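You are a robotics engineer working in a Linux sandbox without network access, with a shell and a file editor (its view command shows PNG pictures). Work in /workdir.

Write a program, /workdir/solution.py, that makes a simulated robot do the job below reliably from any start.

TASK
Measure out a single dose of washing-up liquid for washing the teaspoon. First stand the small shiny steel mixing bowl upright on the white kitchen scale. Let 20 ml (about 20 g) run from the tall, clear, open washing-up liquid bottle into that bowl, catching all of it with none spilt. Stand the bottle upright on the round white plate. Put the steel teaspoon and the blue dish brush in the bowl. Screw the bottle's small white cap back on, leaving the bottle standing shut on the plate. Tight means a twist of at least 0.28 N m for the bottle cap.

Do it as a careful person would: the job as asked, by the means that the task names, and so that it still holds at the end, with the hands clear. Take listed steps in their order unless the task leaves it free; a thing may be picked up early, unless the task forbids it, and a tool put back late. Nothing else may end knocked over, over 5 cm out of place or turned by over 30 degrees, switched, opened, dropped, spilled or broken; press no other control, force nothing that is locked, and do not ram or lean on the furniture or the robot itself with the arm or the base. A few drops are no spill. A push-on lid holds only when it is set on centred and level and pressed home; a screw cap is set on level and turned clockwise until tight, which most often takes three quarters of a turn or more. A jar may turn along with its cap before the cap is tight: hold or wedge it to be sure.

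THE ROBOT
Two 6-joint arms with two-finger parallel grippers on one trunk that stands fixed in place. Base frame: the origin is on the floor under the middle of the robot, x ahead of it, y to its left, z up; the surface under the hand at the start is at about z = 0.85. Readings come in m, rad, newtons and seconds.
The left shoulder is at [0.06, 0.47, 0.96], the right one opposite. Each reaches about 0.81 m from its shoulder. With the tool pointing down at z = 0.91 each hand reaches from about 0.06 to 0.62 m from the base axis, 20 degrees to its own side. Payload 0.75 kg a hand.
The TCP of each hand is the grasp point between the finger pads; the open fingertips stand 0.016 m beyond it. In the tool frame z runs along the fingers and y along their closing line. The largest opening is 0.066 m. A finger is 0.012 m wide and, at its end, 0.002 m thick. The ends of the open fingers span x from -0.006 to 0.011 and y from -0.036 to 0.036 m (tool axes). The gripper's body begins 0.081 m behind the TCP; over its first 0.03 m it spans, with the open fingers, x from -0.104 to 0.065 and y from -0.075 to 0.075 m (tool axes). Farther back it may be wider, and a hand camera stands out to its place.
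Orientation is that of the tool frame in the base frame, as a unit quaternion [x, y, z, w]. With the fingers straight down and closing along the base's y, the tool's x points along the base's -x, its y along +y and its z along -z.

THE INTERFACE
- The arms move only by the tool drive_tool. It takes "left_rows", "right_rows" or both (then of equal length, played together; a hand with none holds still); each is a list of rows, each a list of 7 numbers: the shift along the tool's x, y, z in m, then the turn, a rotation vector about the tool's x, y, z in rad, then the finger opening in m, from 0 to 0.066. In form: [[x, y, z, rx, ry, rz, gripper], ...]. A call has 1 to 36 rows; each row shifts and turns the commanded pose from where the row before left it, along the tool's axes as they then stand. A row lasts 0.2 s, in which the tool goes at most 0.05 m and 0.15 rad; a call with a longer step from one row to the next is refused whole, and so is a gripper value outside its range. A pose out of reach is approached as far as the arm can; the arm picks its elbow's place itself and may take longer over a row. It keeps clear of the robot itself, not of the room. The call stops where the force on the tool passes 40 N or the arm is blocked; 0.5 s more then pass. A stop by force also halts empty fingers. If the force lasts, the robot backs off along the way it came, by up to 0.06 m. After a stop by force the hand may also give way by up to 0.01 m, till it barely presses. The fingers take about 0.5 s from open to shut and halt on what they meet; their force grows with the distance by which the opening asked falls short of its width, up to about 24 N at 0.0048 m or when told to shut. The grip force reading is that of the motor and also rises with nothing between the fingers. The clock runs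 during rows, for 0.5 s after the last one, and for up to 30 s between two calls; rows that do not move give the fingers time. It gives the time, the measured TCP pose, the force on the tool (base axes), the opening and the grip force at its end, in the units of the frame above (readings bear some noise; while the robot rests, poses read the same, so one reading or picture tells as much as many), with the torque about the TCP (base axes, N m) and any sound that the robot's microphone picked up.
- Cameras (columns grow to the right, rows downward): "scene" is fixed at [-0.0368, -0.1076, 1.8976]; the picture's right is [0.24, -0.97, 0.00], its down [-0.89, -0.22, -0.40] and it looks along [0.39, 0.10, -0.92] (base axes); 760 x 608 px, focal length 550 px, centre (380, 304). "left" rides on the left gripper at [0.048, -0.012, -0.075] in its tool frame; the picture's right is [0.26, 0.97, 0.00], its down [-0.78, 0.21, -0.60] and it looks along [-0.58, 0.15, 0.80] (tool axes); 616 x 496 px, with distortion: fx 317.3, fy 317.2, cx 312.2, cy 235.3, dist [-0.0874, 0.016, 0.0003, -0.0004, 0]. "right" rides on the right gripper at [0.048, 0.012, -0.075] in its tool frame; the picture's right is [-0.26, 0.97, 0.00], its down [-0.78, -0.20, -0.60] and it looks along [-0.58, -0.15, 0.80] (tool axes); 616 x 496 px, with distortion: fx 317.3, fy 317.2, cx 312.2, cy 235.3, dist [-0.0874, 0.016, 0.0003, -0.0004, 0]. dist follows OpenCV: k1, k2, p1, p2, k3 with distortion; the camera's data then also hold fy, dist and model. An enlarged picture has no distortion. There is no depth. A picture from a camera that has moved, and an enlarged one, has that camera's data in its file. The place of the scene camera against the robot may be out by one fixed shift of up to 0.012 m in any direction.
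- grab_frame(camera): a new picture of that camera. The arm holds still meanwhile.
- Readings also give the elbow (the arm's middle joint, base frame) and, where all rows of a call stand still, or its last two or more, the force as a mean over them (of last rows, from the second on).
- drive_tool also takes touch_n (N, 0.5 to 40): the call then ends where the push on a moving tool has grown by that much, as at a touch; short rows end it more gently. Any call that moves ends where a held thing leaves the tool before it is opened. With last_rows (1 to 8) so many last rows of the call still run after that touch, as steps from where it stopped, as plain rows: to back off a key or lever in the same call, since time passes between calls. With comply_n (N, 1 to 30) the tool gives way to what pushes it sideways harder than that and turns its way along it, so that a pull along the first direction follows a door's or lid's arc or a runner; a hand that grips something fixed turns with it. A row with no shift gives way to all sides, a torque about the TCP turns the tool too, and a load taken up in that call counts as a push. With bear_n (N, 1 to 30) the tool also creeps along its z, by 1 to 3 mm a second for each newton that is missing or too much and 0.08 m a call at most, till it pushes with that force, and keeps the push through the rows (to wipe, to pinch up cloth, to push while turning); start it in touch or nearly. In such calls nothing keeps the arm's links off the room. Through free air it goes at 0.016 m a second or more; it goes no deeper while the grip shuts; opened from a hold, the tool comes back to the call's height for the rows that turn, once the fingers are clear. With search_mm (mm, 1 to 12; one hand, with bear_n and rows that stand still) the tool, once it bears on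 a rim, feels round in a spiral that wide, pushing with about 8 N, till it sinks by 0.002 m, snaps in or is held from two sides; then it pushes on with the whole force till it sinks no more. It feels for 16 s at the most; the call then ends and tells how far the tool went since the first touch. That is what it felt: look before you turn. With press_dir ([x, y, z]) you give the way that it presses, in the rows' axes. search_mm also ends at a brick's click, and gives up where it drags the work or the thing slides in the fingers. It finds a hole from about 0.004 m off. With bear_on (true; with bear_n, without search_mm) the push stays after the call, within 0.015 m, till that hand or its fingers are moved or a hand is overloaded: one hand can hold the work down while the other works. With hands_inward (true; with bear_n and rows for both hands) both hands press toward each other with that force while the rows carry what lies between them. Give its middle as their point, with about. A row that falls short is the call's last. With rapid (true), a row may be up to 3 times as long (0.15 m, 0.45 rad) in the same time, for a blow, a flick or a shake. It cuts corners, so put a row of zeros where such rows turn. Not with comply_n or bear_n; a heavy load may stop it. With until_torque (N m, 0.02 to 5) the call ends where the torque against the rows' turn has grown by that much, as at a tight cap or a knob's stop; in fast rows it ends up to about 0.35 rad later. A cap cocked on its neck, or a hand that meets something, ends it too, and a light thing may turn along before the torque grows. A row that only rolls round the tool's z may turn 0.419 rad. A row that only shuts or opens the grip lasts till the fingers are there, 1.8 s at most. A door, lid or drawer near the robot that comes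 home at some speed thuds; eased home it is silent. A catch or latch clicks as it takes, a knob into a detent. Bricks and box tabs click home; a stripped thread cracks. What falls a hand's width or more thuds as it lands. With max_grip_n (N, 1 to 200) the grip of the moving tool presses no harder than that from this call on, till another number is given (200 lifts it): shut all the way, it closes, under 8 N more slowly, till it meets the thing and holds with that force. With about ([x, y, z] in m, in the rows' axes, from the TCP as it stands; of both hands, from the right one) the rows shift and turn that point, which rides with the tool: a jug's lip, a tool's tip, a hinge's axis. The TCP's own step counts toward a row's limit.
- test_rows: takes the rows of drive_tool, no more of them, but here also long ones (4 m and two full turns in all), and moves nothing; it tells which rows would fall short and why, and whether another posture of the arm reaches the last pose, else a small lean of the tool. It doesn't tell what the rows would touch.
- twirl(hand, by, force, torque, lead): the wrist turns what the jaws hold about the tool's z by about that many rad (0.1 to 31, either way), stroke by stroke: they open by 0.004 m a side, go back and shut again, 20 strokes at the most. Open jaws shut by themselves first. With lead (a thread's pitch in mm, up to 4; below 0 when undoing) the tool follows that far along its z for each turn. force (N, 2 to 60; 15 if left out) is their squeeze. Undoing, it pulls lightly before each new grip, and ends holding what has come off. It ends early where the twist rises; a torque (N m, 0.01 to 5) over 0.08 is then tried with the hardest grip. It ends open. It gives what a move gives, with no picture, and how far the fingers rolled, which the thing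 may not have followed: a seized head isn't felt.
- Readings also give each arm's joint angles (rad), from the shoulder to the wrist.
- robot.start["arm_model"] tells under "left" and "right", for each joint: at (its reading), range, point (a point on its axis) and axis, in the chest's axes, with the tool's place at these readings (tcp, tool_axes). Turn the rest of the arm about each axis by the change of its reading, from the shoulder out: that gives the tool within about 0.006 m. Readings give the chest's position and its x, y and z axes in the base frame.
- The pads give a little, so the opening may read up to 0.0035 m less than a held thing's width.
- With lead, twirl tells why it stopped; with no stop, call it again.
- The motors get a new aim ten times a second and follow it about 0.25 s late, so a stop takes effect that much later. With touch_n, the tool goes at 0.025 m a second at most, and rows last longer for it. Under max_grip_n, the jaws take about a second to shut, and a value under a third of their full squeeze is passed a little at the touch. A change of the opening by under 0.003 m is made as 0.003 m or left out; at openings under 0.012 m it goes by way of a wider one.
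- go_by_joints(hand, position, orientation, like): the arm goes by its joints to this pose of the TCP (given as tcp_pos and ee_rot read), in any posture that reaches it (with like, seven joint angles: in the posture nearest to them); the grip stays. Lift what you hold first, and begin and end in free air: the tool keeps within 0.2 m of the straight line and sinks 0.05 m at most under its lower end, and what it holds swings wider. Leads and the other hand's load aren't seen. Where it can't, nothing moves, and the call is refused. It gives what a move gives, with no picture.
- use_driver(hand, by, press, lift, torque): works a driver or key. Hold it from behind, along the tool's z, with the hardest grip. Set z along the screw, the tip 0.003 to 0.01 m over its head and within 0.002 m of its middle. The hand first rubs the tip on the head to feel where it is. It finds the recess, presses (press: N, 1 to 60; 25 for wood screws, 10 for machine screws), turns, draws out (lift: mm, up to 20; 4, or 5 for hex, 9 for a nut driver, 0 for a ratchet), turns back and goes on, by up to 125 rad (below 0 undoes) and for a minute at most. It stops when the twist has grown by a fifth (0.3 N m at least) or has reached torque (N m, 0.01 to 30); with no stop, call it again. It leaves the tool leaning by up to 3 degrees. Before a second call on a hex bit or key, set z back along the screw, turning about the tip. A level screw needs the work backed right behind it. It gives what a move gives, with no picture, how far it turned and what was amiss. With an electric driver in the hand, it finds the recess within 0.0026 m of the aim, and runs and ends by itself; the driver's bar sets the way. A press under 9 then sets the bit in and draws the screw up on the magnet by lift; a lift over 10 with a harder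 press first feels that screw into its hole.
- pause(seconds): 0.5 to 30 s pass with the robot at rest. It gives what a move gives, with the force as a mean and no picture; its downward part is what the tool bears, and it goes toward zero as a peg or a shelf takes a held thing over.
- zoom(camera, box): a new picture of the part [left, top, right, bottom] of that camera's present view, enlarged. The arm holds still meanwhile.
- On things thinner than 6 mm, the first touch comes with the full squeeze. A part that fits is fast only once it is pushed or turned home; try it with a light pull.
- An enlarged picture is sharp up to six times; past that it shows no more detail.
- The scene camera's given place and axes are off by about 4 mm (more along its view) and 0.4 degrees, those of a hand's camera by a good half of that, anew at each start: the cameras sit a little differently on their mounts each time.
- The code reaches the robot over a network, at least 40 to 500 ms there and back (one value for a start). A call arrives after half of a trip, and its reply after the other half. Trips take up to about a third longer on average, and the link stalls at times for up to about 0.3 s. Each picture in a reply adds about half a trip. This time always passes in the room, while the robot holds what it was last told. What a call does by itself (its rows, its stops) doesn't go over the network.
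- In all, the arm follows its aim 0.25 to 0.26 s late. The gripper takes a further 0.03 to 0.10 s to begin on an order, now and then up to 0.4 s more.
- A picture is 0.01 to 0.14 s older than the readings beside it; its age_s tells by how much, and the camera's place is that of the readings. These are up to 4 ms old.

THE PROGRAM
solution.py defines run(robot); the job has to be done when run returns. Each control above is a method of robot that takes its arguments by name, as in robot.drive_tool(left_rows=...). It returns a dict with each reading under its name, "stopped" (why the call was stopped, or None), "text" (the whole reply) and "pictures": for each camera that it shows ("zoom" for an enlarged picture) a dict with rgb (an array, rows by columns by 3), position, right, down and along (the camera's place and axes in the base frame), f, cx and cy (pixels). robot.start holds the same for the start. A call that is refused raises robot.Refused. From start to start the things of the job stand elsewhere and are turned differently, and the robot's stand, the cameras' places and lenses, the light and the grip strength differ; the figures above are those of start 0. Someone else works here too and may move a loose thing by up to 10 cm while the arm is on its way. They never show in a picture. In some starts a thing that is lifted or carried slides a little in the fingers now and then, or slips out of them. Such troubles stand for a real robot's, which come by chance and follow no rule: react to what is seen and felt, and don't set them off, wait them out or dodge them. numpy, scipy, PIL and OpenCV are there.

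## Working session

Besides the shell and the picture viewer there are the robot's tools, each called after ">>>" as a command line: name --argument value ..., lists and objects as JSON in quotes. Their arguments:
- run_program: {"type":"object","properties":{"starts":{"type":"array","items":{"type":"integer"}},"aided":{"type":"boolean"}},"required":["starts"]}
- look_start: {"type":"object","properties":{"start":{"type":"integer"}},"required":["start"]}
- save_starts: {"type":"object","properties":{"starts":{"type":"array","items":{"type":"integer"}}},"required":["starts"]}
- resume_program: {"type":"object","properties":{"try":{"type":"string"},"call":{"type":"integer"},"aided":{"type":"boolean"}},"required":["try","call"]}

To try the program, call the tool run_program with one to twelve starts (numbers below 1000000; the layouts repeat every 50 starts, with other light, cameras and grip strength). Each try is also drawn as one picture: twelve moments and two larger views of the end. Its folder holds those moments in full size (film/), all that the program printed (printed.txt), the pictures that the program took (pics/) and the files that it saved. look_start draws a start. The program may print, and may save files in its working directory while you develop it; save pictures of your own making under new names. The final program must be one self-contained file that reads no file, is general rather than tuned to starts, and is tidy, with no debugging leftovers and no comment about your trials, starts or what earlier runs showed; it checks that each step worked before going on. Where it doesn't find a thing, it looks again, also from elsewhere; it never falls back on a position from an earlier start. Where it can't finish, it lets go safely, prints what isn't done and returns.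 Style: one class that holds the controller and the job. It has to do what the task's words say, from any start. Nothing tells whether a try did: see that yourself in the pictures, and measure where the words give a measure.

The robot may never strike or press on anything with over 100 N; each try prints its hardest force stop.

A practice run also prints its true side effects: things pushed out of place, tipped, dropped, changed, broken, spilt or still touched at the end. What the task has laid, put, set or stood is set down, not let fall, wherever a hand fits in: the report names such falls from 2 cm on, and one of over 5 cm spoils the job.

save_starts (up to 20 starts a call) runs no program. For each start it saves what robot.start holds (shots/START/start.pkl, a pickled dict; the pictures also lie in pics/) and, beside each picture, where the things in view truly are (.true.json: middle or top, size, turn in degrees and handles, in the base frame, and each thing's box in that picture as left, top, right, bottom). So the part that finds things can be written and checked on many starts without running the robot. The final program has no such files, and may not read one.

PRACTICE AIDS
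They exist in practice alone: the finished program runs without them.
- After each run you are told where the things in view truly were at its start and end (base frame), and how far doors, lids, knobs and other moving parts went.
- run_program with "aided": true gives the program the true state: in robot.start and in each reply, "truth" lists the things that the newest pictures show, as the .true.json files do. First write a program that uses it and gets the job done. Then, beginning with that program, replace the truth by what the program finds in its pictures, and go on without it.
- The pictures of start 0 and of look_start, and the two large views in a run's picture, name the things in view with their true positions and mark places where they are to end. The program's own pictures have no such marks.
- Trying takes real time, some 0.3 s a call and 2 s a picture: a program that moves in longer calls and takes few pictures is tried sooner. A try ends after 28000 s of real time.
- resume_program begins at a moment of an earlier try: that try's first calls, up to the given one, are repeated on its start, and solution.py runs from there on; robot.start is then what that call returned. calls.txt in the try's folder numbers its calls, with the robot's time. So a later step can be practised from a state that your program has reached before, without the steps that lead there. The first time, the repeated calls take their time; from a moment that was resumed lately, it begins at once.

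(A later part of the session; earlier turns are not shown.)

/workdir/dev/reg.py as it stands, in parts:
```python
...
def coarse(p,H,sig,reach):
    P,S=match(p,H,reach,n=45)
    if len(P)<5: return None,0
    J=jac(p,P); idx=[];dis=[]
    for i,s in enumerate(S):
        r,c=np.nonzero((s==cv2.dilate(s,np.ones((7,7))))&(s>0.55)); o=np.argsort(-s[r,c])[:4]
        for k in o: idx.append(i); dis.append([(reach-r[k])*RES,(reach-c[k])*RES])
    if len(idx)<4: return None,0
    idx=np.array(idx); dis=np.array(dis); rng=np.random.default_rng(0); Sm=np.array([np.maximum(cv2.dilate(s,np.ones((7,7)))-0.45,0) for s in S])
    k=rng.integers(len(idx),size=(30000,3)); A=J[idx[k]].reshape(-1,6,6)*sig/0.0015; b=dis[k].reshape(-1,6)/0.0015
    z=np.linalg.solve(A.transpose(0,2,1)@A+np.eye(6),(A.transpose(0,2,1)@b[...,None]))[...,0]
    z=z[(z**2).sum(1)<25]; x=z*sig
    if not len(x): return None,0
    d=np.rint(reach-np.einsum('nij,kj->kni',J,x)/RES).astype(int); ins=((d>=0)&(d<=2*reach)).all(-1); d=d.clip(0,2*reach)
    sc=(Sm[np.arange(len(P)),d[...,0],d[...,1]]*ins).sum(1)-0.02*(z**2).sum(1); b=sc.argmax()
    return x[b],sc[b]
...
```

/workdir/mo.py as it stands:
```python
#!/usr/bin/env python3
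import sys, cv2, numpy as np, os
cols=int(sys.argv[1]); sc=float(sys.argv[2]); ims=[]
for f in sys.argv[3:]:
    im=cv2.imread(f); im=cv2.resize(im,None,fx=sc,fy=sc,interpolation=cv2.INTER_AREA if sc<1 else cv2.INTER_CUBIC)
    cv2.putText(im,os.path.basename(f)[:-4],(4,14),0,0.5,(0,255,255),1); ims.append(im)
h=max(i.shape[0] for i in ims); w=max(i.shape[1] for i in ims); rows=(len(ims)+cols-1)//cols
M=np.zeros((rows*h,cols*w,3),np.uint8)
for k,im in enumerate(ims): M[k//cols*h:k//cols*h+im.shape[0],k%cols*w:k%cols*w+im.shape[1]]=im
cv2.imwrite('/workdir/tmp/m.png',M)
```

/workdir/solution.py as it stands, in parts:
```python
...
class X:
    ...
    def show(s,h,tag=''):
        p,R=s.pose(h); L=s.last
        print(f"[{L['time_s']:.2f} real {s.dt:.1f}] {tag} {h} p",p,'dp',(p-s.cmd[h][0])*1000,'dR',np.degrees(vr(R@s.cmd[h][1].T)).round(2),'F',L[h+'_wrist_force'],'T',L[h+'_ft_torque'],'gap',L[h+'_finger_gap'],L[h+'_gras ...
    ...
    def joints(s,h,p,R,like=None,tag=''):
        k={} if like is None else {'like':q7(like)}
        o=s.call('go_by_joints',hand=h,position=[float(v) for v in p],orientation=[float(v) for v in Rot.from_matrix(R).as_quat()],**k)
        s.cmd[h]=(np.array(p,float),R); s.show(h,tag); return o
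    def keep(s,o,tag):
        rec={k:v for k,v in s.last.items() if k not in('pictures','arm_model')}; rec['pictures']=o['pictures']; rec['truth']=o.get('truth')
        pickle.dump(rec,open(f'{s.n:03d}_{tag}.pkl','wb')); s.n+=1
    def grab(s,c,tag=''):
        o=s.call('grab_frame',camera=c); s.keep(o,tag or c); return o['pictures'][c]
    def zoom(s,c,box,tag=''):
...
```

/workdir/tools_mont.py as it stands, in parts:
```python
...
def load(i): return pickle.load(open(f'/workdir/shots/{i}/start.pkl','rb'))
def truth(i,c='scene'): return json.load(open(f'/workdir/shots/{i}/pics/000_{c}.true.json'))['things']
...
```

```bash
mkdir -p /workdir/src && cd /workdir/src && cat > a_head.py <<'E'
"""Dose 20 g of washing-up liquid into the bowl on the scale, add spoon and brush, and cap the bottle on the plate."""
import cv2
import numpy as np
from scipy.optimize import least_squares
from scipy.spatial.transform import Rotation

UP = np.array([0.0, 0.0, 1.0])
DEG = np.pi / 180
HANDS = ("left", "right")

# The arms: shoulders, link lengths, joint directions and joint ranges.
SHOULDER = {"left": np.array([0.06, 0.47, 0.96]), "right": np.array([0.06, -0.47, 0.96])}
SIDE = {"left": 1, "right": -1}
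SIGN = {"left": np.array([-1.0, 1, 1, -1, 1, -1]), "right": np.ones(6)}
UPPER_ARM, UPPER_BEND, FOREARM, HAND = np.hypot(0.3, 0.06), np.arctan2(0.06, 0.3), 0.3, 0.2
LOWEST = np.array([-3.054, -1.815, 0.035, -3.054, -1.832, -3.054])
HIGHEST = np.array([3.054, 1.221, 3.106, 3.054, 2.199, 3.054])
OPEN = 0.066

# Heights and sizes of the things, in m.
COUNTER = 0.85
PAN_TOP = COUNTER + 0.018
PLATE_RADIUS, PLATE_HEIGHT, PLATE_FLOOR = 0.0995, 0.02, 0.009
BOWL_RADIUS, BOWL_HEIGHT = 0.103, 0.10
BOTTLE_HEIGHT = 0.293
CAP_RADIUS, CAP_HEIGHT = 0.0165, 0.044

# The map of the counter: one cell a millimetre, rows toward the robot, columns to its right.
MAP_CORNER, MAP_SHAPE, CELL = np.array([0.80, 0.70]), (560, 1400), 0.001

# How far the cameras and the joints' zeros may be out: scene camera (turn, shift), then for
# each hand its six joints and its camera's mount (turn, shift).
SPREAD = np.r_[[0.007] * 3, [0.008] * 3,
               np.tile([0.008, 0.008, 0.01, 0.035, 0.035, 0.035] + [0.004] * 3 + [0.002] * 3, 2)]


class Job:
    """The controller of the two arms and the job that they do."""

    def __init__(self, robot):
        self.robot = robot
        self.reading = dict(robot.start)
        self.scene = robot.start["pictures"]["scene"]
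        self.errors = np.zeros(len(SPREAD))
        self.sightings = []
        self.marks = None
        self.command = {hand: self.read_joints(hand) for hand in HANDS}
        self.in_step = {hand: True for hand in HANDS}
        self.trim = {hand: np.zeros((2, 6)) for hand in HANDS}
        self.grip = {hand: OPEN for hand in HANDS}
        self.load = {hand: np.zeros((0, 4)) for hand in HANDS}
        self.obstacles = {}
        self.found = {}

E
cat > b_motion.py <<'E'
    # ------------------------------------------------------------------ geometry

    @staticmethod
    def turn(vector):
        return Rotation.from_rotvec(vector).as_matrix()

    @staticmethod
    def turn_vector(matrix):
        return Rotation.from_matrix(matrix).as_rotvec()

    @staticmethod
    def about_y(angle):
        c, s = np.cos(angle), np.sin(angle)
        return np.array([[c, 0, s], [0, 1, 0], [-s, 0, c]])

    @staticmethod
    def about_z(angle):
        c, s = np.cos(angle), np.sin(angle)
        return np.array([[c, -s, 0], [s, c, 0], [0, 0, 1]])

    @staticmethod
    def heading(angle):
        return np.array([np.cos(angle), np.sin(angle), 0.0])

    @staticmethod
    def bearing(vector):
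        return np.arctan2(vector[1], vector[0])

    @staticmethod
    def wrap(angle, period=2 * np.pi):
        return (angle + period / 2) % period - period / 2

    @staticmethod
    def at_height(point, z):
        return np.array([point[0], point[1], z])

    @staticmethod
    def apart(a, b):
        return float(np.hypot(a[0] - b[0], a[1] - b[1]))

    def tool(self, azimuth, pitch, roll=0.0):
        """Tool axes with the fingers along the azimuth, pitched down; without roll the camera is underneath."""
        return self.about_z(azimuth) @ self.about_y(np.pi / 2 + pitch) @ self.about_z(roll)

    # ------------------------------------------------------------------ the arm's model

    def links(self, hand, q):
        """Elbow, wrist, TCP and tool axes at the joint angles q."""
        q = q * SIGN[hand]
        swing = self.about_z(q[0])
        elbow = SHOULDER[hand] + UPPER_ARM * swing @ self.about_y(q[1] + UPPER_BEND)[:, 2]
        axes = swing @ self.about_y(q[1] + q[2])
        wrist = elbow + FOREARM * axes[:, 2]
        axes = axes @ self.about_z(q[3]) @ self.about_y(q[4]) @ self.about_z(q[5])
        return elbow, wrist, wrist + HAND * axes[:, 2], axes

    def forward(self, hand, q):
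        return self.links(hand, q)[2:]

    def postures(self, hand, point, axes, margin=0.03):
        """The joint angles, at most two sets, that bring the tool to a pose."""
        wrist = point - HAND * axes[:, 2] - SHOULDER[hand]
        far = np.linalg.norm(wrist)
        if not 0.1 < far < UPPER_ARM + FOREARM - 0.0005:
            return []
        swing, slant = self.bearing(wrist), np.arccos(wrist[2] / far)
        upper = slant - np.arccos((UPPER_ARM ** 2 + far ** 2 - FOREARM ** 2) / (2 * UPPER_ARM * far)) - UPPER_BEND
        fore = slant + np.arccos((FOREARM ** 2 + far ** 2 - UPPER_ARM ** 2) / (2 * FOREARM * far))
        rest = (self.about_z(swing) @ self.about_y(fore)).T @ axes
        first, bend = np.arctan2(rest[1, 2], rest[0, 2]), np.arccos(np.clip(rest[2, 2], -1, 1))
        last = np.arctan2(rest[2, 1], -rest[2, 0])
        wrists = ((first, bend, last), (self.wrap(first + np.pi), -bend, self.wrap(last + np.pi)))
        both = [np.array([swing, upper, fore - upper, *angles]) * SIGN[hand] for angles in wrists]
        return [q for q in both if self.slack(hand, q) > margin]

    def slack(self, hand, q):
        """How far the nearest joint is from the end of its range."""
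        read = q - self.zeros(hand)
        return min((read - LOWEST).min(), (HIGHEST - read).min())

    def zeros(self, hand, errors=None):
        """What has to be added to the joint readings to give the true angles."""
        first = 6 + 12 * HANDS.index(hand)
        return (self.errors if errors is None else errors)[first:first + 6]

    def read_joints(self, hand):
        return np.array(self.reading[hand + "_joint angles"], float)[[0, 1, 3, 4, 5, 6]]

    def joints(self, hand):
        return self.read_joints(hand) + self.zeros(hand)

    def pose(self, hand):
        """Where the tool truly is."""
        point, axes = self.forward(hand, self.joints(hand))
        return point + self.reading[hand + "_tcp_pos"] - self.forward(hand, self.read_joints(hand))[0], axes

    def gap(self, hand):
        return self.reading[hand + "_finger_gap"]

    def play(self, hand, q):
        """How far each joint stays off its command when it was last moved upward (row 0) or downward (row 1)."""
        elbow, wrist, point, _ = self.links(hand, q)
        outward = self.heading(q[0] * SIGN[hand][0])
        torque = outward @ (8.1 * elbow + 9.2 * wrist + 3.1 * point - 20.4 * SHOULDER[hand])
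        usual = [[-2, 1.6 * torque - 6.5, -3, -3.6, -5, -4], [3, 4.2 * torque + 15, 14, 3.9, 5, 4]]
        return np.array(usual) / 1000 + self.trim[hand]

    # ------------------------------------------------------------------ paths

    def trace(self, hand, poses, q=None, step=0.02, turn=0.1):
        """Joint angles, one set a row, along straight lines through the poses; None if the arm can't follow."""
        q = self.joints(hand) if q is None else q
        start, path = self.forward(hand, q), []
        for point, axes in poses:
            twist = self.turn_vector(start[1].T @ axes)
            count = int(max(np.linalg.norm(point - start[0]) / step, np.linalg.norm(twist) / turn)) + 1
            for share in np.arange(1, count + 1) / count:
                choices = self.postures(hand, start[0] + share * (point - start[0]), start[1] @ self.turn(share * twist), 0.01)
                if not choices:
                    return None
                nearest = min(choices, key=lambda choice: np.abs(choice - q).max())
                if np.abs(nearest - q).max() > 0.9:
                    return None
                path += self.sweep(q, nearest, 0.2)
                q = nearest
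            start = point, axes
        return path

    @staticmethod
    def sweep(start, end, step=0.1):
        """Joint angles, one set a row, along a straight line in joint space."""
        count = int(np.abs(end - start).max() / step) + 1
        return [start + (end - start) * (k + 1) / count for k in range(count)]

    def body(self, hand, q):
        """Balls (x, y, z, radius) that fill the arm, the gripper and what it holds; the fingertips come first."""
        elbow, wrist, point, axes = self.links(hand, q)
        half = max(self.grip[hand], 0.02) / 2
        fingers = [[0.002, s * (half + out), z, radius] for out, z, radius in
                   ((0.002, 0.01, 0.007), (0.008, -0.02, 0.012), (0.016, -0.05, 0.018)) for s in (-1, 1)]
        housing = [[0, -0.055, -0.092, 0.024], [0, 0.055, -0.092, 0.024], [0, 0, -0.11, 0.04], [0, 0, -0.16, 0.04],
                   [0.045, 0, -0.095, 0.03], [-0.07, 0, -0.105, 0.036]]
        balls = np.vstack([fingers, housing, self.load[hand]])
        balls[:, :3] = point + balls[:, :3] @ axes.T
        arm = [[*(wrist + share * (elbow - wrist)), 0.04] for share in np.linspace(0, 1, 6)]
        return np.vstack([balls, arm])

    def clearance(self, hand, path, ignore=()):
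        """The least room between the arm along the path and the counter, the things and the other arm."""
        balls = np.vstack([self.body(hand, q) for q in path])
        room = [np.inf if "counter" in ignore else (balls[:, 2] - balls[:, 3]).min() - COUNTER]
        for name, posts in self.obstacles.items():
            for x, y, radius, top in ([] if name in ignore else posts):
                beside = np.hypot(balls[:, 0] - x, balls[:, 1] - y) - radius
                room.append((np.hypot(beside.clip(0), (balls[:, 2] - top).clip(0)) - balls[:, 3]).min())
        other = HANDS[1 - HANDS.index(hand)]
        theirs = self.body(other, self.joints(other))
        between = np.linalg.norm(balls[:, None, :3] - theirs[:, :3], axis=2) - balls[:, 3:] - theirs[:, 3]
        return min(*room, between.min() - 0.02)

    def route(self, hand, goal):
        """A free path in joint space to the goal: straight if it can be, else by way of one or two other postures."""
        start = self.joints(hand)
        need = min(0.03, 0.8 * self.clearance(hand, [start, goal]))

        def withdrawn(q):
            point, axes = self.forward(hand, q)
            inward = -self.heading(self.bearing(point - SHOULDER[hand]))
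            shifts = (0.06 * UP, 0.12 * UP + 0.06 * inward, 0.03 * UP - 0.1 * axes[:, 2], 0.08 * UP + 0.16 * inward,
                      0.2 * UP + 0.15 * inward)
            paths = [self.trace(hand, [(point + shift, axes)], q, 0.04) for shift in shifts]
            return [q] + [path[-1] for path in paths if path]

        ways = [[start, a, b, goal] for a in withdrawn(start) for b in withdrawn(goal)]
        ways.sort(key=lambda way: np.linalg.norm(np.diff(way, axis=0) * [2, 2, 2, 1, 1, 0.5], axis=1).sum())
        for way in ways:
            path = [q for a, b in zip(way, way[1:]) if a is not b for q in self.sweep(a, b, 0.08)]
            if self.clearance(hand, path) >= need:
                return path
        raise RuntimeError(f"the {hand} arm has no free way")

    # ------------------------------------------------------------------ moving

    def ask(self, control, **arguments):
        reply = getattr(self.robot, control)(**arguments)
        self.reading.update(reply)
        return reply

    def rows(self, hand, start, end):
        """The rows that take the commanded pose from one set of joint angles to another."""
        (point, axes), (to_point, to_axes) = self.forward(hand, start), self.forward(hand, end)
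        shift, twist = axes.T @ (to_point - point), self.turn_vector(axes.T @ to_axes)
        if np.linalg.norm(shift) < 0.049 and np.linalg.norm(twist) < 0.148:
            return [[*map(float, shift), *map(float, twist), float(self.grip[hand])]]
        return self.rows(hand, start, (start + end) / 2) + self.rows(hand, (start + end) / 2, end)

    def drive(self, hand, path, free=True, caution=1.0):
        """Follow a path of true joint angles, commanding past each joint's play. In free air, learn that play."""
        if not self.in_step[hand]:
            self.fall_in_step(hand)
        last = self.read_joints(hand)
        begin, behind, rows = last, last - self.command[hand], []
        moved = np.zeros(6)
        for q in path:
            aim = q - self.zeros(hand)
            change, play = aim - last, self.play(hand, q)
            behind = behind + (np.where(change > 0, *play) - behind) * caution * (1 - np.exp(-np.abs(change) / 0.002))
            moved = np.where(change * moved >= 0, moved + change, change)
            command = np.clip(aim - behind, LOWEST + 0.002, HIGHEST - 0.002)
            rows += self.rows(hand, self.command[hand], command)
            self.command[hand], last = command, aim
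        for first in range(0, len(rows), 36):
            stopped = self.ask("drive_tool", **{hand + "_rows": rows[first:first + 36]})["stopped"]
            if stopped:
                self.in_step[hand] = False
                return stopped
        if free:
            now = self.read_joints(hand)
            miss = now - self.command[hand] - np.where(moved > 0, *self.play(hand, path[-1]))
            for joint in np.nonzero((np.abs(moved) > 0.003) & (np.abs(now - begin) > 0.002))[0]:
                self.trim[hand][int(moved[joint] < 0), joint] += 0.6 * np.clip(miss[joint], -0.02, 0.02)
        return None

    def fall_in_step(self, hand):
        """After a stop the commanded pose is unknown: command one outright that leaves the arm where it is."""
        read = self.read_joints(hand)
        command = np.clip(read - self.play(hand, read).mean(0), LOWEST + 0.01, HIGHEST - 0.01)
        point, axes = self.forward(hand, command)
        self.ask("go_by_joints", hand=hand, position=point.tolist(), like=np.insert(command, 2, 0).tolist(),
                 orientation=Rotation.from_matrix(axes).as_quat().tolist())
        self.command[hand], self.in_step[hand] = command, True

    def settle(self, hand, point, axes, within=0.0015):
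        """Take out what is left of the tool's error, sparing the sticky shoulder where the other joints can do it."""
        def error(pose):
            return np.r_[point - pose[0], 0.12 * self.turn_vector(axes @ pose[1].T)]

        for _ in range(8):
            off = error(self.pose(hand))
            if np.linalg.norm(off[:3]) < within and np.linalg.norm(off[3:]) < 1.3 * within:
                return
            q = self.joints(hand)
            here = error(self.forward(hand, q))
            slopes = np.array([here - error(self.forward(hand, q + 1e-4 * joint)) for joint in np.eye(6)]).T / 1e-4
            effort = np.array([0.02, 0.03, 0.03, 0.02, 0.02, 0.02])
            change = np.linalg.solve(slopes.T @ slopes + np.diag(effort ** 2), slopes.T @ off)
            if abs(change[1]) < 0.005:
                effort[1] = 10
                change = np.linalg.solve(slopes.T @ slopes + np.diag(effort ** 2), slopes.T @ off)
            if self.drive(hand, [q + change], caution=0.85):
                return

    def move(self, hand, *poses, step=0.02, within=None, free=True):
        """Take the tool along straight lines through the poses."""
        path = self.trace(hand, poses, step=step)
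        if path is None:
            raise RuntimeError(f"the {hand} arm can't follow its line")
        self.follow(hand, path, free)
        if within:
            self.settle(hand, *poses[-1], within)

    def travel(self, hand, goal, within=None):
        """Take the arm to a posture through free air."""
        self.follow(hand, self.route(hand, goal))
        if np.abs(self.joints(hand) - goal)[3:].max() > 0.3:
            self.in_step[hand] = False
            self.follow(hand, self.route(hand, goal))
        if within:
            self.settle(hand, *self.forward(hand, goal), within)

    def follow(self, hand, path, free=True):
        stopped = self.drive(hand, path, free)
        if stopped:
            raise RuntimeError(f"the {hand} arm was stopped: {stopped}")

    def fingers(self, hand, opening, **options):
        self.grip[hand] = float(np.clip(opening, 0, OPEN))
        self.ask("drive_tool", **{hand + "_rows": [[0, 0, 0, 0, 0, 0, self.grip[hand]]] * 2}, **options)

    def park(self, hand):
        """Hold the hand beside its shoulder, out of the scene camera's way."""
        point = np.array([0.2, 0.63 * SIDE[hand], 1.16])
        self.travel(hand, self.postures(hand, point, self.tool(0.85 * SIDE[hand], 90 * DEG))[0])

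E
cat > c_camera.py <<'E'
    # ------------------------------------------------------------------ cameras

    def view(self, camera, picture):
        """A picture with its camera's data and the arm's posture."""
        return dict(picture, camera=camera, q=None if camera == "scene" else self.read_joints(camera),
                    position=np.array(picture["position"], float),
                    axes=np.array([picture[name] for name in ("right", "down", "along")], float).T)

    def corrected(self, view, errors=None):
        """The view with its camera where it truly is."""
        errors = self.errors if errors is None else errors
        if view["camera"] == "scene":
            return dict(view, position=view["position"] + errors[3:6], axes=self.turn(errors[:3]) @ view["axes"])
        hand = view["camera"]
        mount = errors[12 + 12 * HANDS.index(hand):][:6]
        point, axes = self.forward(hand, view["q"])
        true_point, true_axes = self.forward(hand, view["q"] + self.zeros(hand, errors))
        return dict(view, position=true_point + true_axes @ (axes.T @ (view["position"] - point) + mount[3:]),
                    axes=true_axes @ self.turn(mount[:3]) @ axes.T @ view["axes"])

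    @staticmethod
    def project(view, points):
        """The pixels at which points show."""
        local = (np.asarray(points) - view["position"]) @ view["axes"]
        x, y = (local[..., k] / np.maximum(local[..., 2], 1e-3) for k in (0, 1))
        if view.get("dist") is not None:
            k1, k2, p1, p2, k3 = view["dist"]
            r = np.minimum(x * x + y * y, 4)
            scale = 1 + r * (k1 + r * (k2 + r * k3))
            x, y = x * scale + 2 * p1 * x * y + p2 * (r + 2 * x * x), y * scale + p1 * (r + 2 * y * y) + 2 * p2 * x * y
        return np.stack([view["cx"] + view["f"] * x, view["cy"] + view.get("fy", view["f"]) * y], -1)

    @staticmethod
    def inside(view, pixels, border=1):
        height, width = view["rgb"].shape[:2]
        return ((pixels > border) & (pixels < [width - 1 - border, height - 1 - border])).all(-1)

    def sample(self, view, points, image=None):
        """The picture's colours at a grid of points, and which of them are in view."""
        pixels = self.project(view, points).astype(np.float32)
        image = view["rgb"] if image is None else image
        return cv2.remap(image, pixels, None, cv2.INTER_LINEAR, borderMode=cv2.BORDER_REPLICATE), self.inside(view, pixels)

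    def grab(self, camera):
        return self.view(camera, self.ask("grab_frame", camera=camera)["pictures"][camera])

    def enlarge(self, view, point, reach):
        """A new, enlarged picture by the view's camera of all within reach of a point."""
        placed = self.corrected(view)
        size = np.array(view["rgb"].shape[1::-1], float)
        half = reach * view["f"] / max((point - placed["position"]) @ placed["axes"][:, 2], 0.02)
        half = size * np.clip(half / size[1], 1 / 14, 0.49)
        middle = np.clip(self.project(placed, point), half + 1, size - half - 1)
        reply = self.ask("zoom", camera=view["camera"], box=[*(middle - half).tolist(), *(middle + half).tolist()])
        return self.view(view["camera"], reply["pictures"]["zoom"])

    # ------------------------------------------------------------------ calibration by the water marks on the counter

    @staticmethod
    def map_points(rows, columns):
        return np.stack([MAP_CORNER[0] - CELL * rows, MAP_CORNER[1] - CELL * columns, COUNTER + 0.0 * rows], -1)

    def on_counter(self, points, errors=None):
        """Where points of the map, which is drawn with the scene camera as given, truly lie."""
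        errors = self.errors if errors is None else errors
        eye = self.scene["position"] + errors[3:6]
        rays = (points - self.scene["position"]) @ self.turn(errors[:3]).T
        return eye + rays * (COUNTER - eye[2]) / rays[..., 2:]

    def faint_marks(self, view, points):
        """The faint bright marks that the view shows at a grid of points, and where it shows bare counter."""
        image, seen = self.sample(view, points)
        height = view["position"][2] - COUNTER
        seen &= ((points - view["position"]) ** 2).sum(-1) < 0.0035 * height * view["f"]
        grey = image.mean(-1, dtype=np.float32)
        level = np.log(grey + 8)
        marks = cv2.GaussianBlur(level, (0, 0), 1.2) - cv2.GaussianBlur(level, (0, 0), 4)
        other = ~seen | (marks < -0.06) | (marks > 0.16) | (grey < 35)
        bare = cv2.dilate(other.astype(np.uint8), cv2.getStructuringElement(cv2.MORPH_ELLIPSE, (19, 19))) == 0
        return marks * bare, bare

    def draw_map(self):
        """Map the marks on the counter from enlarged pictures of the scene camera."""
        points = self.map_points(*np.indices(MAP_SHAPE))
        self.marks, known = np.zeros(MAP_SHAPE, np.float32), np.zeros(MAP_SHAPE, bool)
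        tiles = [self.enlarge(self.scene, np.array([0.5, y, COUNTER]), 0.235) for y in (-0.48, 0.48, -0.16, 0.16)]
        for view in tiles + [self.scene]:
            marks, bare = self.faint_marks(view, points)
            self.marks[bare & ~known] = marks[bare & ~known]
            known |= bare

    def match_marks(self, view, reach, most):
        """For the clearest marks in a view: their cells, and how well they fit the map at each shift within reach."""
        half = 11
        marks, bare = self.faint_marks(view, self.on_counter(self.map_points(*np.indices(MAP_SHAPE))))
        strength = cv2.GaussianBlur(np.maximum(marks, 0) ** 2, (0, 0), 4)
        peaks = (strength == cv2.dilate(strength, np.ones((17, 17)))) & (strength > 0.006 ** 2)
        cells = np.argwhere(peaks & (cv2.blur(bare.astype(np.float32), (2 * half + 1,) * 2) > 0.8))
        cells = cells[np.argsort(-strength[tuple(cells.T)])[:most]]
        padded, patches, span = np.pad(self.marks, reach + half), np.pad(marks, half), 2 * (reach + half) + 1
        grain = np.random.default_rng(0).normal(0, 0.002, (span, span)).astype(np.float32)
        fits = [cv2.matchTemplate(padded[i:i + span, j:j + span] + grain, patches[i:i + 2 * half + 1, j:j + 2 * half + 1],
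                                  cv2.TM_CCOEFF_NORMED) for i, j in cells]
        return cells, np.array(fits)

    def nudged(self, view, change):
        return dict(view, position=view["position"] + change[3:], axes=self.turn(change[:3]) @ view["axes"])

    def rough_fit(self, view, spread, reach):
        """The turn and shift of a hand's camera that lays most of the marks in its view on marks of the map."""
        cells, fits = self.match_marks(view, reach, 45)
        if len(cells) < 5:
            return None
        widened = np.array([cv2.dilate(fit, np.ones((7, 7))) for fit in fits])
        peaks = np.argwhere((fits == widened) & (fits > 0.55))
        peaks = peaks[np.argsort(-fits[tuple(peaks.T)])[:4 * len(cells)]]
        if len(peaks) < 4:
            return None
        rays = self.map_points(*cells.T) - view["position"]
        motions = [np.cross(axis, rays) for axis in np.eye(3)] + [axis + 0 * rays for axis in np.eye(3)]
        slopes = np.stack([(m - rays * m[:, 2:] / rays[:, 2:])[:, :2] for m in motions], -1) * spread / CELL
        triples = peaks[np.random.default_rng(0).integers(len(peaks), size=(30000, 3))]
        a, b = slopes[triples[..., 0]].reshape(-1, 6, 6) / 1.5, (reach - triples[..., 1:]).reshape(-1, 6, 1) / 1.5
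        guesses = np.linalg.solve(a.transpose(0, 2, 1) @ a + np.eye(6), a.transpose(0, 2, 1) @ b)[..., 0]
        shifts = np.rint(reach - np.einsum("nij,kj->kni", slopes, guesses)).astype(int)
        within = ((shifts >= 0) & (shifts <= 2 * reach)).all(-1)
        shifts = shifts.clip(0, 2 * reach)
        agreement = (widened[np.arange(len(cells)), shifts[..., 0], shifts[..., 1]] - 0.45).clip(0) * within
        return guesses[np.argmax(agreement.sum(1) - 0.02 * (guesses ** 2).sum(1))] * spread

    def register(self, view):
        """Pixels of a hand's picture and the points of the map that they show, or None."""
        placed = self.corrected(view)
        known = sum(sighting[0]["camera"] == view["camera"] for sighting in self.sightings) >= 3
        spread = np.repeat([0.015, 0.004] if known else [0.05, 0.012], 3)
        change = self.rough_fit(placed, spread, 25 if known else 70)
        if change is None:
            return None
        for reach in (9, 4):
            pixels, cells = [], []
            for cell, fit in zip(*self.match_marks(self.nudged(placed, change), reach, 70)):
                i, j = np.unravel_index(fit.argmax(), fit.shape)
                if fit[i, j] > 0.6 and 0 < min(i, j) and max(i, j) < 2 * reach:
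                    fine = [0.5 * (a - c) / (a - 2 * b + c) for a, b, c in (fit[i - 1:i + 2, j], fit[i, j - 1:j + 2])]
                    pixels.append(self.project(self.nudged(placed, change), self.on_counter(self.map_points(*cell))))
                    cells.append(cell + np.add([i, j], fine) - reach)
            if len(cells) < 7:
                return None
            pixels, points = np.array(pixels), self.map_points(*np.transpose(cells))

            def misses(change):
                return self.project(self.nudged(placed, change), self.on_counter(points)) - pixels

            change = least_squares(lambda c: np.r_[2 * misses(c).ravel(), 0.3 * c / spread], change, loss="cauchy",
                                   x_scale=spread).x
        good = np.linalg.norm(misses(change), axis=1) < 1.2
        return (pixels[good], points[good]) if good.sum() >= max(7, 0.7 * len(good)) else None

    def learn_from(self, view):
        """Refine the cameras' places and the joints' zeros with a hand's picture. Tells whether it was of use."""
        match = self.register(view)
        if match is None:
            return False
        sightings = self.sightings + [(dict(view, rgb=None), *match)]

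        def misses(errors):
            return [(self.project(self.corrected(seen, errors), self.on_counter(points, errors)) - pixels).ravel()
                    for seen, pixels, points in sightings]

        errors = least_squares(lambda e: np.r_[1.5 * np.concatenate(misses(e)), e / SPREAD], self.errors, x_scale=SPREAD,
                               loss="soft_l1", f_scale=2, max_nfev=12).x
        if misses(errors)[-1].std() > 1.2 or np.abs(errors / SPREAD).max() > 4.5:
            return False
        self.sightings, self.errors = sightings, errors
        return True

    def look(self, camera):
        """A new picture; that of a hand also serves to refine the calibration."""
        view = self.grab(camera)
        if camera != "scene":
            self.learn_from(view)
        return view

    def calibrate(self):
        """Look at the counter from several postures with each hand until enough of the pictures fit the map."""
        for hand in HANDS:
            self.park(hand)
        self.scene = self.grab("scene")
        self.draw_map()
        stations = {
            "left": [[0.13, -0.24, 1.7, 0.34, 1.55, -0.06], [0.65, -0.25, 1.6, -0.15, 1.42, 1.89],
                     [0.41, -0.05, 1.66, 0.05, 0.96, -2.15], [-0.48, -0.08, 1.71, 0.82, 1.16, 1.82],
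                     [-0.83, -0.26, 1.88, 1.23, 1.9, 0.58], [0.3, 0.1, 1.3, 0.0, 1.8, 1.0], [0.2, 0.2, 1.2, 0.0, 1.8, -1.2]],
            "right": [[0.18, 0.22, 1.3, -0.04, 1.76, -1.09], [0.15, 0.53, 0.82, 0.05, 1.68, 1.35],
                      [0.08, -0.57, 2.17, 0.89, 0.52, 1.72], [0.45, -0.2, 1.75, -0.7, 1.3, 0.3],
                      [0.25, 0.52, 0.81, 0.0, 1.83, 2.25], [0.1, -0.1, 1.6, 0.2, 1.5, 0.0], [0.3, 0.1, 1.4, -0.2, 1.7, -2.0]]}
        for hand in HANDS:
            used = 0
            for q in stations[hand]:
                if used < 4 and self.clearance(hand, [np.array(q)]) > 0.03:
                    self.travel(hand, np.array(q))
                    used += self.learn_from(self.grab(hand))
            self.park(hand)
            if used < 2:
                raise RuntimeError(f"the {hand} camera's place can't be found")

E
cat > /workdir/dev/hooks.py <<'E'


import pickle, time, os, json
np.set_printoptions(precision=4, suppress=True, linewidth=220)
class Dev(Job):
    def __init__(s, robot):
        super().__init__(robot); s.lf=open('log.txt','w'); s.nv=0; s.truth={}; s.t0=time.time(); s.note_truth(robot.start); s.ncall=0
    def log(s,*a):
        print('[%d %.1f r%.0f]'%(s.ncall,s.reading['time_s'],time.time()-s.t0),*a,file=s.lf); s.lf.flush()
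    def note_truth(s,o):
        t=o.get('truth') or []
        if isinstance(t,dict): t=t.get('things',[])
        s.now={a['name']:a for a in t}; s.truth.update(s.now)
    def ask(s,control,**k):
        o=super().ask(control,**k); s.ncall+=1
        if control in('grab_frame','zoom'): s.note_truth(o)
        extra={a:b for a,b in k.items() if not a.endswith('rows') and a not in('position','orientation','like','box','camera')}
        if o.get('stopped') or (extra and control!='go_by_joints'): s.log('   call',control,extra,'stopped:',o.get('stopped'),'|',' ; '.join(l for l in o['text'].split('\n') if not l.startswith(('left_','right_','time_s','chest','truth')))[:400])
        return o
    def view(s,camera,picture):
        v=super().view(camera,picture); s.nv+=1; v['n']=s.nv
        pickle.dump(dict(view=v,errors=s.errors.copy(),truth=getattr(s,'now',None),all=dict(getattr(s,'truth',{})),found=dict(s.found),reading={k:a for k,a in s.reading.items() if k not in('pictures','arm_model','text','truth')}),open('v%03d_%s.pkl'%(s.ncall,camera),'wb'))
        return v
    def state(s,h,aim=None):
        p,R=s.pose(h); L=s.reading
        e='' if aim is None else 'err %s %s'%(((p-aim[0])*1e3).round(1),(s.turn_vector(R@aim[1].T)/DEG).round(1))
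        return '%s p %s %s q %s F %s T %s gap %.4f %.0f'%(h[0],p,e,s.joints(h).round(2),L[h+'_wrist_force'],L[h+'_ft_torque'],L[h+'_finger_gap'],L[h+'_grasp_force'])
    def drive(s,h,path,*a,**k):
        r=super().drive(h,path,*a,**k); s.log('  drive',len(path),s.state(h,s.forward(h,path[-1]))); return r
    def fingers(s,h,o,**k):
        super().fingers(h,o,**k); s.log('  fingers',o,s.state(h))
    def learn_from(s,v):
        t=time.time(); r=super().learn_from(v); e=s.errors; k=6+12*HANDS.index(v['camera'])
        s.log('learn',v['camera'],r,len(s.sightings[-1][1]) if r else '','scene',(e[:3]/DEG).round(2),(e[3:6]*1e3).round(1),'zeros',(e[k:k+6]/DEG).round(2),'mount',(e[k+6:k+9]/DEG).round(2),(e[k+9:k+12]*1e3).round(1),'%.1fs'%(time.time()-t)); return r
    def T(s,name):
        return next(v for k,v in s.truth.items() if k==name)
    def tr(s,name,cam='scene'):
        s.grab(cam); t=s.now.get(name); s.log('TRUTH',{k:v for k,v in (t or {}).items() if k not in('size',)}); return t
    def save(s,name):
        d={k:v for k,v in s.__dict__.items() if k not in('robot','lf','reading','t0')}
        pickle.dump(d,open('state_%s.pkl'%name,'wb')); s.log('SAVED',name,'at call',s.ncall)
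    def restore(s,path):
        s.__dict__.update(pickle.load(open(path,'rb')))
E
cat > /workdir/dev/x1.py <<'E'
def run(robot):
    s=Dev(robot)
    b=s.T('washing-up liquid bottle')['centre']; s.obstacles['bottle']=[(b[0],b[1],0.045,1.145)]
    b=s.T('steel mixing bowl')['centre']; s.obstacles['bowl']=[(b[0],b[1],0.105,0.95)]
    s.calibrate(); s.save('cal')
    h='right'
    for roll in (0,90):
        R=s.tool(0,0,roll*DEG); p=np.array([0.55,-0.45,1.05]); q=min(s.postures(h,p,R),key=lambda q:abs(q[3]))
        s.travel(h,q,0.001); s.look(h); s.enlarge(s.scene,p-0.09*R[:,2],0.15)
    s.park(h); s.look('scene')
E
cat > /workdir/mk.sh <<'E'
#!/bin/bash
cd /workdir; cat src/[a-y]_*.py > tmp/core.py
if [ -n "$1" ]; then cat tmp/core.py dev/hooks.py dev/$1.py > solution.py; else cat tmp/core.py src/z_run.py > solution.py; fi
python3 -m py_compile solution.py && wc -l solution.py
E
chmod +x /workdir/mk.sh; /workdir/mk.sh x1
```

```text
597 solution.py
```

>>> run_program --starts '[5]' --aided true

```text
start 5: the program ran to its end; ended at 121 s after 45 calls; force stops 0; side effects: none; picture: runs/009_start5/film.png
truly, at the start (base frame, m): steel mixing bowl middle [0.51, 0.33, 0.9], turned -90.0 degrees; kitchen scale pan top [0.568, 0.12, 0.868], turned -90.0 degrees; washing-up liquid bottle middle [0.475, -0.071, 0.997], turned 12.0 degrees; side plate middle [0.377, -0.279, 0.86], turned 95.0 degrees; teaspoon middle [0.365, -0.012, 0.857], turned -109.0 degrees; dish brush middle [0.324, 0.368, 0.87], turned 80.0 degrees; wire brush middle [0.595, 0.469, 0.87], turned -86.0 degrees; faceted glass middle [0.62, -0.56, 0.895], turned -90.0 degrees
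truly, at the end (base frame, m): steel mixing bowl middle [0.51, 0.33, 0.9], turned -90.0 degrees; kitchen scale pan top [0.568, 0.12, 0.868], turned -90.0 degrees; washing-up liquid bottle middle [0.475, -0.071, 0.997], turned 12.0 degrees; side plate middle [0.377, -0.279, 0.86], turned 95.0 degrees; teaspoon middle [0.365, -0.012, 0.857], turned -109.0 degrees; dish brush middle [0.324, 0.368, 0.87], turned 80.0 degrees
truly, parts that move: kitchen scale tare button slides from 0 (shut) to 2 (open) mm: -0 at the start, -0 to -0 on the way, -0 at the end; right hot plate heat dial turns from 210 (shut) to 0 (open) degrees: 210 at the start, 210 to 210 on the way, 210 at the end; left hot plate heat dial turns from 210 (shut) to 0 (open) degrees: 210 at the start, 210 to 210 on the way, 210 at the end; kettle lid turns from 0 (shut) to 82 (open) degrees: -0 at the start, -0 to -0 on the way, -0 at the end; kettle switch turns from 0 (shut) to 14 (open) degrees: 0 at the start, 0 to 0 on the way, 0 at the end
```

```bash
cd /workdir && cut -c1-250 runs/009_start5/log.txt; ls runs/009_start5/pics | grep png | tr '\n' ' '; python3 mo.py 4 0.55 $(ls runs/009_start5/pics/*.png | tail -17 | head -16)
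```

```text
[1 2.8 r2]   drive 11 l p [0.1988 0.6285 1.1618] err [-1.2 -1.5  1.8] [-0.3 -0.6 -0.4] q [-0.86 -0.43  1.65  0.01  1.92 -0.01] F [6.9, 7.4, 8.1] T [0.28, -0.2, 0.0] gap 0.0660 0
[2 5.6 r4]   drive 11 r p [ 0.1986 -0.6282  1.1615] err [-1.4  1.8  1.5] [ 0.1 -0.4  0.4] q [-0.86 -0.43  1.65  0.01  1.92 -0.01] F [7.0, -7.4, 10.1] T [0.07, -0.04, -0.03] gap 0.0660 0
[8 9.7 r11]   drive 13 l p [0.3579 0.3663 1.1154] err [-0.9  2.6  3.5] [ 0.1 -0.7  0.1] q [ 0.12 -0.25  1.7   0.34  1.55 -0.06] F [-0.6, 0.8, 5.4] T [0.15, 0.29, -0.12] gap 0.0660 0
[9 9.7 r13] learn left True 20 scene [-0.2   0.23 -0.02] [-3.  -4.  -3.1] zeros [-0.11  0.08  0.05  0.53  1.62  1.61] mount [ 0.01  0.02 -0.02] [-0.2  0.2 -0.3] 0.6s
[10 16.1 r18]   drive 25 l p [0.3564 0.2799 1.1461] err [ 0.9 -2.6 -0.9] [ 0.5 -0.1 -0.2] q [ 0.66 -0.24  1.59 -0.16  1.42  1.9 ] F [2.3, -1.5, -4.0] T [0.12, 0.35, -0.07] gap 0.0660 0
[11 16.1 r20] learn left True 22 scene [-0.18  0.17  0.04] [-6.8 -3.4 -8.4] zeros [-0.12  0.26  0.11  0.8   1.72  1.73] mount [-0.25  0.13 -0.02] [ 1.1 -0.2 -0.6] 0.7s
[13 28.2 r30]   drive 51 l p [0.4702 0.2788 1.0838] err [-1.9 -3.1  0.9] [-0. -0. -0.] q [ 0.42 -0.05  1.66  0.04  0.96 -2.14] F [-1.1, -1.2, 6.9] T [0.23, 0.27, 0.0] gap 0.0660 0
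[14 28.2 r31] learn left True 16 scene [-0.16  0.41  0.11] [-3.9 -5.5 -4.3] zeros [0.03 0.21 0.28 0.8  1.67 1.95] mount [-0.25  0.14 -0.02] [ 1.2 -0.6 -2.5] 0.7s
[16 40.3 r41]   drive 50 l p [0.4814 0.5388 1.1188] err [-2.1 -0.5  2.3] [-0.1 -0.5 -0.1] q [-0.48 -0.09  1.71  0.83  1.16  1.81] F [9.3, 3.0, 0.3] T [0.25, -0.16, 0.23] gap 0.0660 0
[17 40.3 r43] learn left True 19 scene [-0.15 -0.36  0.01] [-18.9  -9.   10.5] zeros [-0.35  0.5  -1.04  0.73  2.3   1.33] mount [-0.07 -0.3  -0.04] [ 5.5  1.  -1.2] 0.7s
[18 46.2 r49]   drive 23 l p [0.2008 0.6292 1.1609] err [ 0.8 -0.8  0.9] [-0.3 -1.  -0.4] q [-0.86 -0.43  1.65  0.02  1.91 -0.01] F [4.1, 2.2, -4.3] T [0.17, -0.28, 0.01] gap 0.0660 0
[19 52.4 r56]   drive 14 r p [ 0.4516 -0.4076  1.0628] err [ 0.6 -0.8  5.8] [-0.2 -1.  -0.6] q [ 0.18  0.21  1.29 -0.04  1.76 -1.08] F [-16.1, -3.2, -6.5] T [-0.02, 0.31, 0.0] gap 0.0660 0
[20 52.4 r58] learn right True 12 scene [-0.11 -0.35  0.16] [-17.4  -9.4   9.5] zeros [-0.12 -0.16 -0.11 -0.34 -0.88 -1.83] mount [ 0.02 -0.02 -0.02] [ 0.6  0.  -0. ] 0.8s
[21 60.0 r68]   drive 31 r p [ 0.5703 -0.3806  1.0593] err [-0.8  2.1  3.6] [ 0.  -0.3  0.4] q [0.15 0.53 0.81 0.05 1.68 1.35] F [-23.8, -3.9, -8.9] T [-0.11, 0.31, 0.02] gap 0.0660 0
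[22 60.0 r70] learn right True 7 scene [-0.07 -0.36  0.1 ] [-17.9  -9.9   8.5] zeros [-0.71 -0.07 -0.22 -0.26 -0.63 -2.53] mount [ 0.   -0.04 -0.04] [-2.7  0.4  0.4] 0.7s
[23 65.0 r74]   drive 18 r p [ 0.4128 -0.3633  1.1706] err [-0.   0.9  2. ] [-0.1 -0.6 -0. ] q [ 0.09 -0.57  2.17  0.89  0.51  1.72] F [10.8, 1.4, 6.8] T [-0.15, 0.18, 0.2] gap 0.0660 0
[24 65.0 r76] learn right True 7 scene [ 0.2  -0.21  0.15] [-13.7 -13.5   2.3] zeros [ 0.22  0.62 -0.69 -0.47 -0.22 -1.67] mount [ 0.14 -0.38 -0.04] [-2.9  1.   0.8] 0.7s
[25 72.6 r83]   drive 20 r p [ 0.4325 -0.426   1.1249] err [-1.8  1.1 -1. ] [-0.1  0.4 -0.2] q [ 0.45 -0.2   1.75 -0.7   1.31  0.3 ] F [-9.5, -6.8, -7.4] T [0.24, -0.18, 0.19] gap 0.0660 0
[26 72.6 r84] learn right False  scene [ 0.2  -0.21  0.15] [-13.7 -13.5   2.3] zeros [ 0.22  0.62 -0.69 -0.47 -0.22 -1.67] mount [ 0.14 -0.38 -0.04] [-2.9  1.   0.8] 0.3s
[27 78.5 r91]   drive 25 r p [ 0.5341 -0.35    1.0645] err [ 0.5 -0.9  2.4] [ 0.2 -0.5 -0.1] q [0.25 0.52 0.81 0.   1.83 2.25] F [-23.4, -4.9, -11.6] T [0.02, -0.36, 0.0] gap 0.0660 0
[28 78.5 r92] learn right False  scene [ 0.2  -0.21  0.15] [-13.7 -13.5   2.3] zeros [ 0.22  0.62 -0.69 -0.47 -0.22 -1.67] mount [ 0.14 -0.38 -0.04] [-2.9  1.   0.8] 0.5s
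[29 85.4 r101]   drive 29 r p [ 0.4109 -0.3947  1.0942] err [-0.3  0.2  2.6] [ 0.1 -0.3 -0. ] q [ 0.1 -0.1  1.6  0.2  1.5  0. ] F [14.8, 2.4, 7.1] T [-0.13, 0.32, 0.05] gap 0.0660 0
[30 85.4 r102] learn right False  scene [ 0.2  -0.21  0.15] [-13.7 -13.5   2.3] zeros [ 0.22  0.62 -0.69 -0.47 -0.22 -1.67] mount [ 0.14 -0.38 -0.04] [-2.9  1.   0.8] 0.4s
[31 91.7 r108]   drive 26 r p [ 0.4314 -0.3975  1.0781] err [-0.4 -1.3  0.1] [-0.2 -0.  -0.3] q [ 0.3  0.1  1.4 -0.2  1.7 -2. ] F [-14.2, -5.2, -7.8] T [0.18, -0.29, 0.06] gap 0.0660 0
[32 91.7 r110] learn right True 9 scene [ 0.25 -0.09  0.24] [-10.7 -14.6   2.3] zeros [ 0.26  0.34 -0.4  -0.33 -0.52 -1.68] mount [ 0.42 -0.38 -0.05] [-3.6  1.7  2.9] 0.7s
[33 98.3 r117]   drive 25 r p [ 0.2003 -0.6294  1.1595] err [ 0.3  0.6 -0.5] [ 0.5 -0.4 -0.1] q [-0.86 -0.43  1.65  0.01  1.92 -0.  ] F [8.2, -7.7, 7.6] T [-0.31, -0.18, 0.0] gap 0.0660 0
[33 98.3 r117] SAVED cal at call 33
[34 105.6 r124]   drive 34 r p [ 0.5498 -0.4514  1.0506] err [-0.2 -1.4  0.6] [-0.6  0.3 -0.3] q [ 0.07  0.04  2.29  0.1  -0.75 -0.09] F [1.1, 0.1, 7.7] T [0.04, 0.35, -0.04] gap 0.0660 0
[35 106.4 r125]   drive 1 r p [ 0.5492 -0.4495  1.0501] err [-0.8  0.9  0.4] [-0.1 -0.2  0.3] q [ 0.07  0.04  2.29  0.09 -0.76 -0.07] F [2.0, -0.3, 7.3] T [0.01, 0.38, -0.04] gap 0.0660 0
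[36 106.4 r126] learn right False  scene [ 0.25 -0.09  0.24] [-10.7 -14.6   2.3] zeros [ 0.26  0.34 -0.4  -0.33 -0.52 -1.68] mount [ 0.42 -0.38 -0.05] [-3.6  1.7  2.9] 0.1s
[38 111.4 r131]   drive 20 r p [ 0.549  -0.4477  1.049 ] err [-1.   2.3 -1. ] [-0.4 -0.2  0.4] q [ 0.07  0.05  2.29  0.09 -0.77  1.5 ] F [-0.3, -0.5, 4.8] T [0.01, 0.07, -0.04] gap 0.0660 0
[39 112.2 r133]   drive 1 r p [ 0.549  -0.4487  1.0472] err [-1.6  1.6 -2.7] [0.1 0.5 0.1] q [ 0.07  0.05  2.29  0.1  -0.76  1.5 ] F [-8.5, -1.0, -2.0] T [0.02, -0.36, 0.04] gap 0.0660 0
[40 112.9 r134]   drive 1 r p [ 0.5495 -0.4498  1.049 ] err [-1.1  0.6 -0.9] [-0.   0.   0.4] q [ 0.07  0.05  2.29  0.09 -0.77  1.51] F [-10.1, 0.2, 3.8] T [0.01, 0.34, -0.04] gap 0.0660 0
[41 113.7 r134]   drive 1 r p [ 0.5501 -0.4504  1.0501] err [-1.  -1.1 -0.3] [ 0.1 -0.1  0. ] q [ 0.07  0.05  2.29  0.1  -0.77  1.5 ] F [-11.3, -3.0, 2.5] T [0.01, 0.04, 0.06] gap 0.0660 0
[42 113.7 r135] learn right False  scene [ 0.25 -0.09  0.24] [-10.7 -14.6   2.3] zeros [ 0.26  0.34 -0.4  -0.33 -0.52 -1.68] mount [ 0.42 -0.38 -0.05] [-3.6  1.7  2.9] 0.2s
[44 121.4 r142]   drive 34 r p [ 0.2008 -0.6294  1.158 ] err [ 0.8  0.6 -2. ] [ 0.2 -0.6  0.3] q [-0.86 -0.43  1.66  0.01  1.91 -0.01] F [3.6, -1.1, -7.5] T [-0.13, -0.31, -0.03] gap 0.0660 0
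000_left.png 000_right.png 000_scene.png 004_scene.png 005_zoom.png 006_zoom.png 007_zoom.png 008_zoom.png 010_left.png 013_left.png 017_left.png 021_left.png 026_right.png 029_right.png 031_right.png 035_right.png 038_right.png 041_right.png 044_right.png 050_right.png 051_zoom.png 057_right.png 058_zoom.png 061_scene.png 
```

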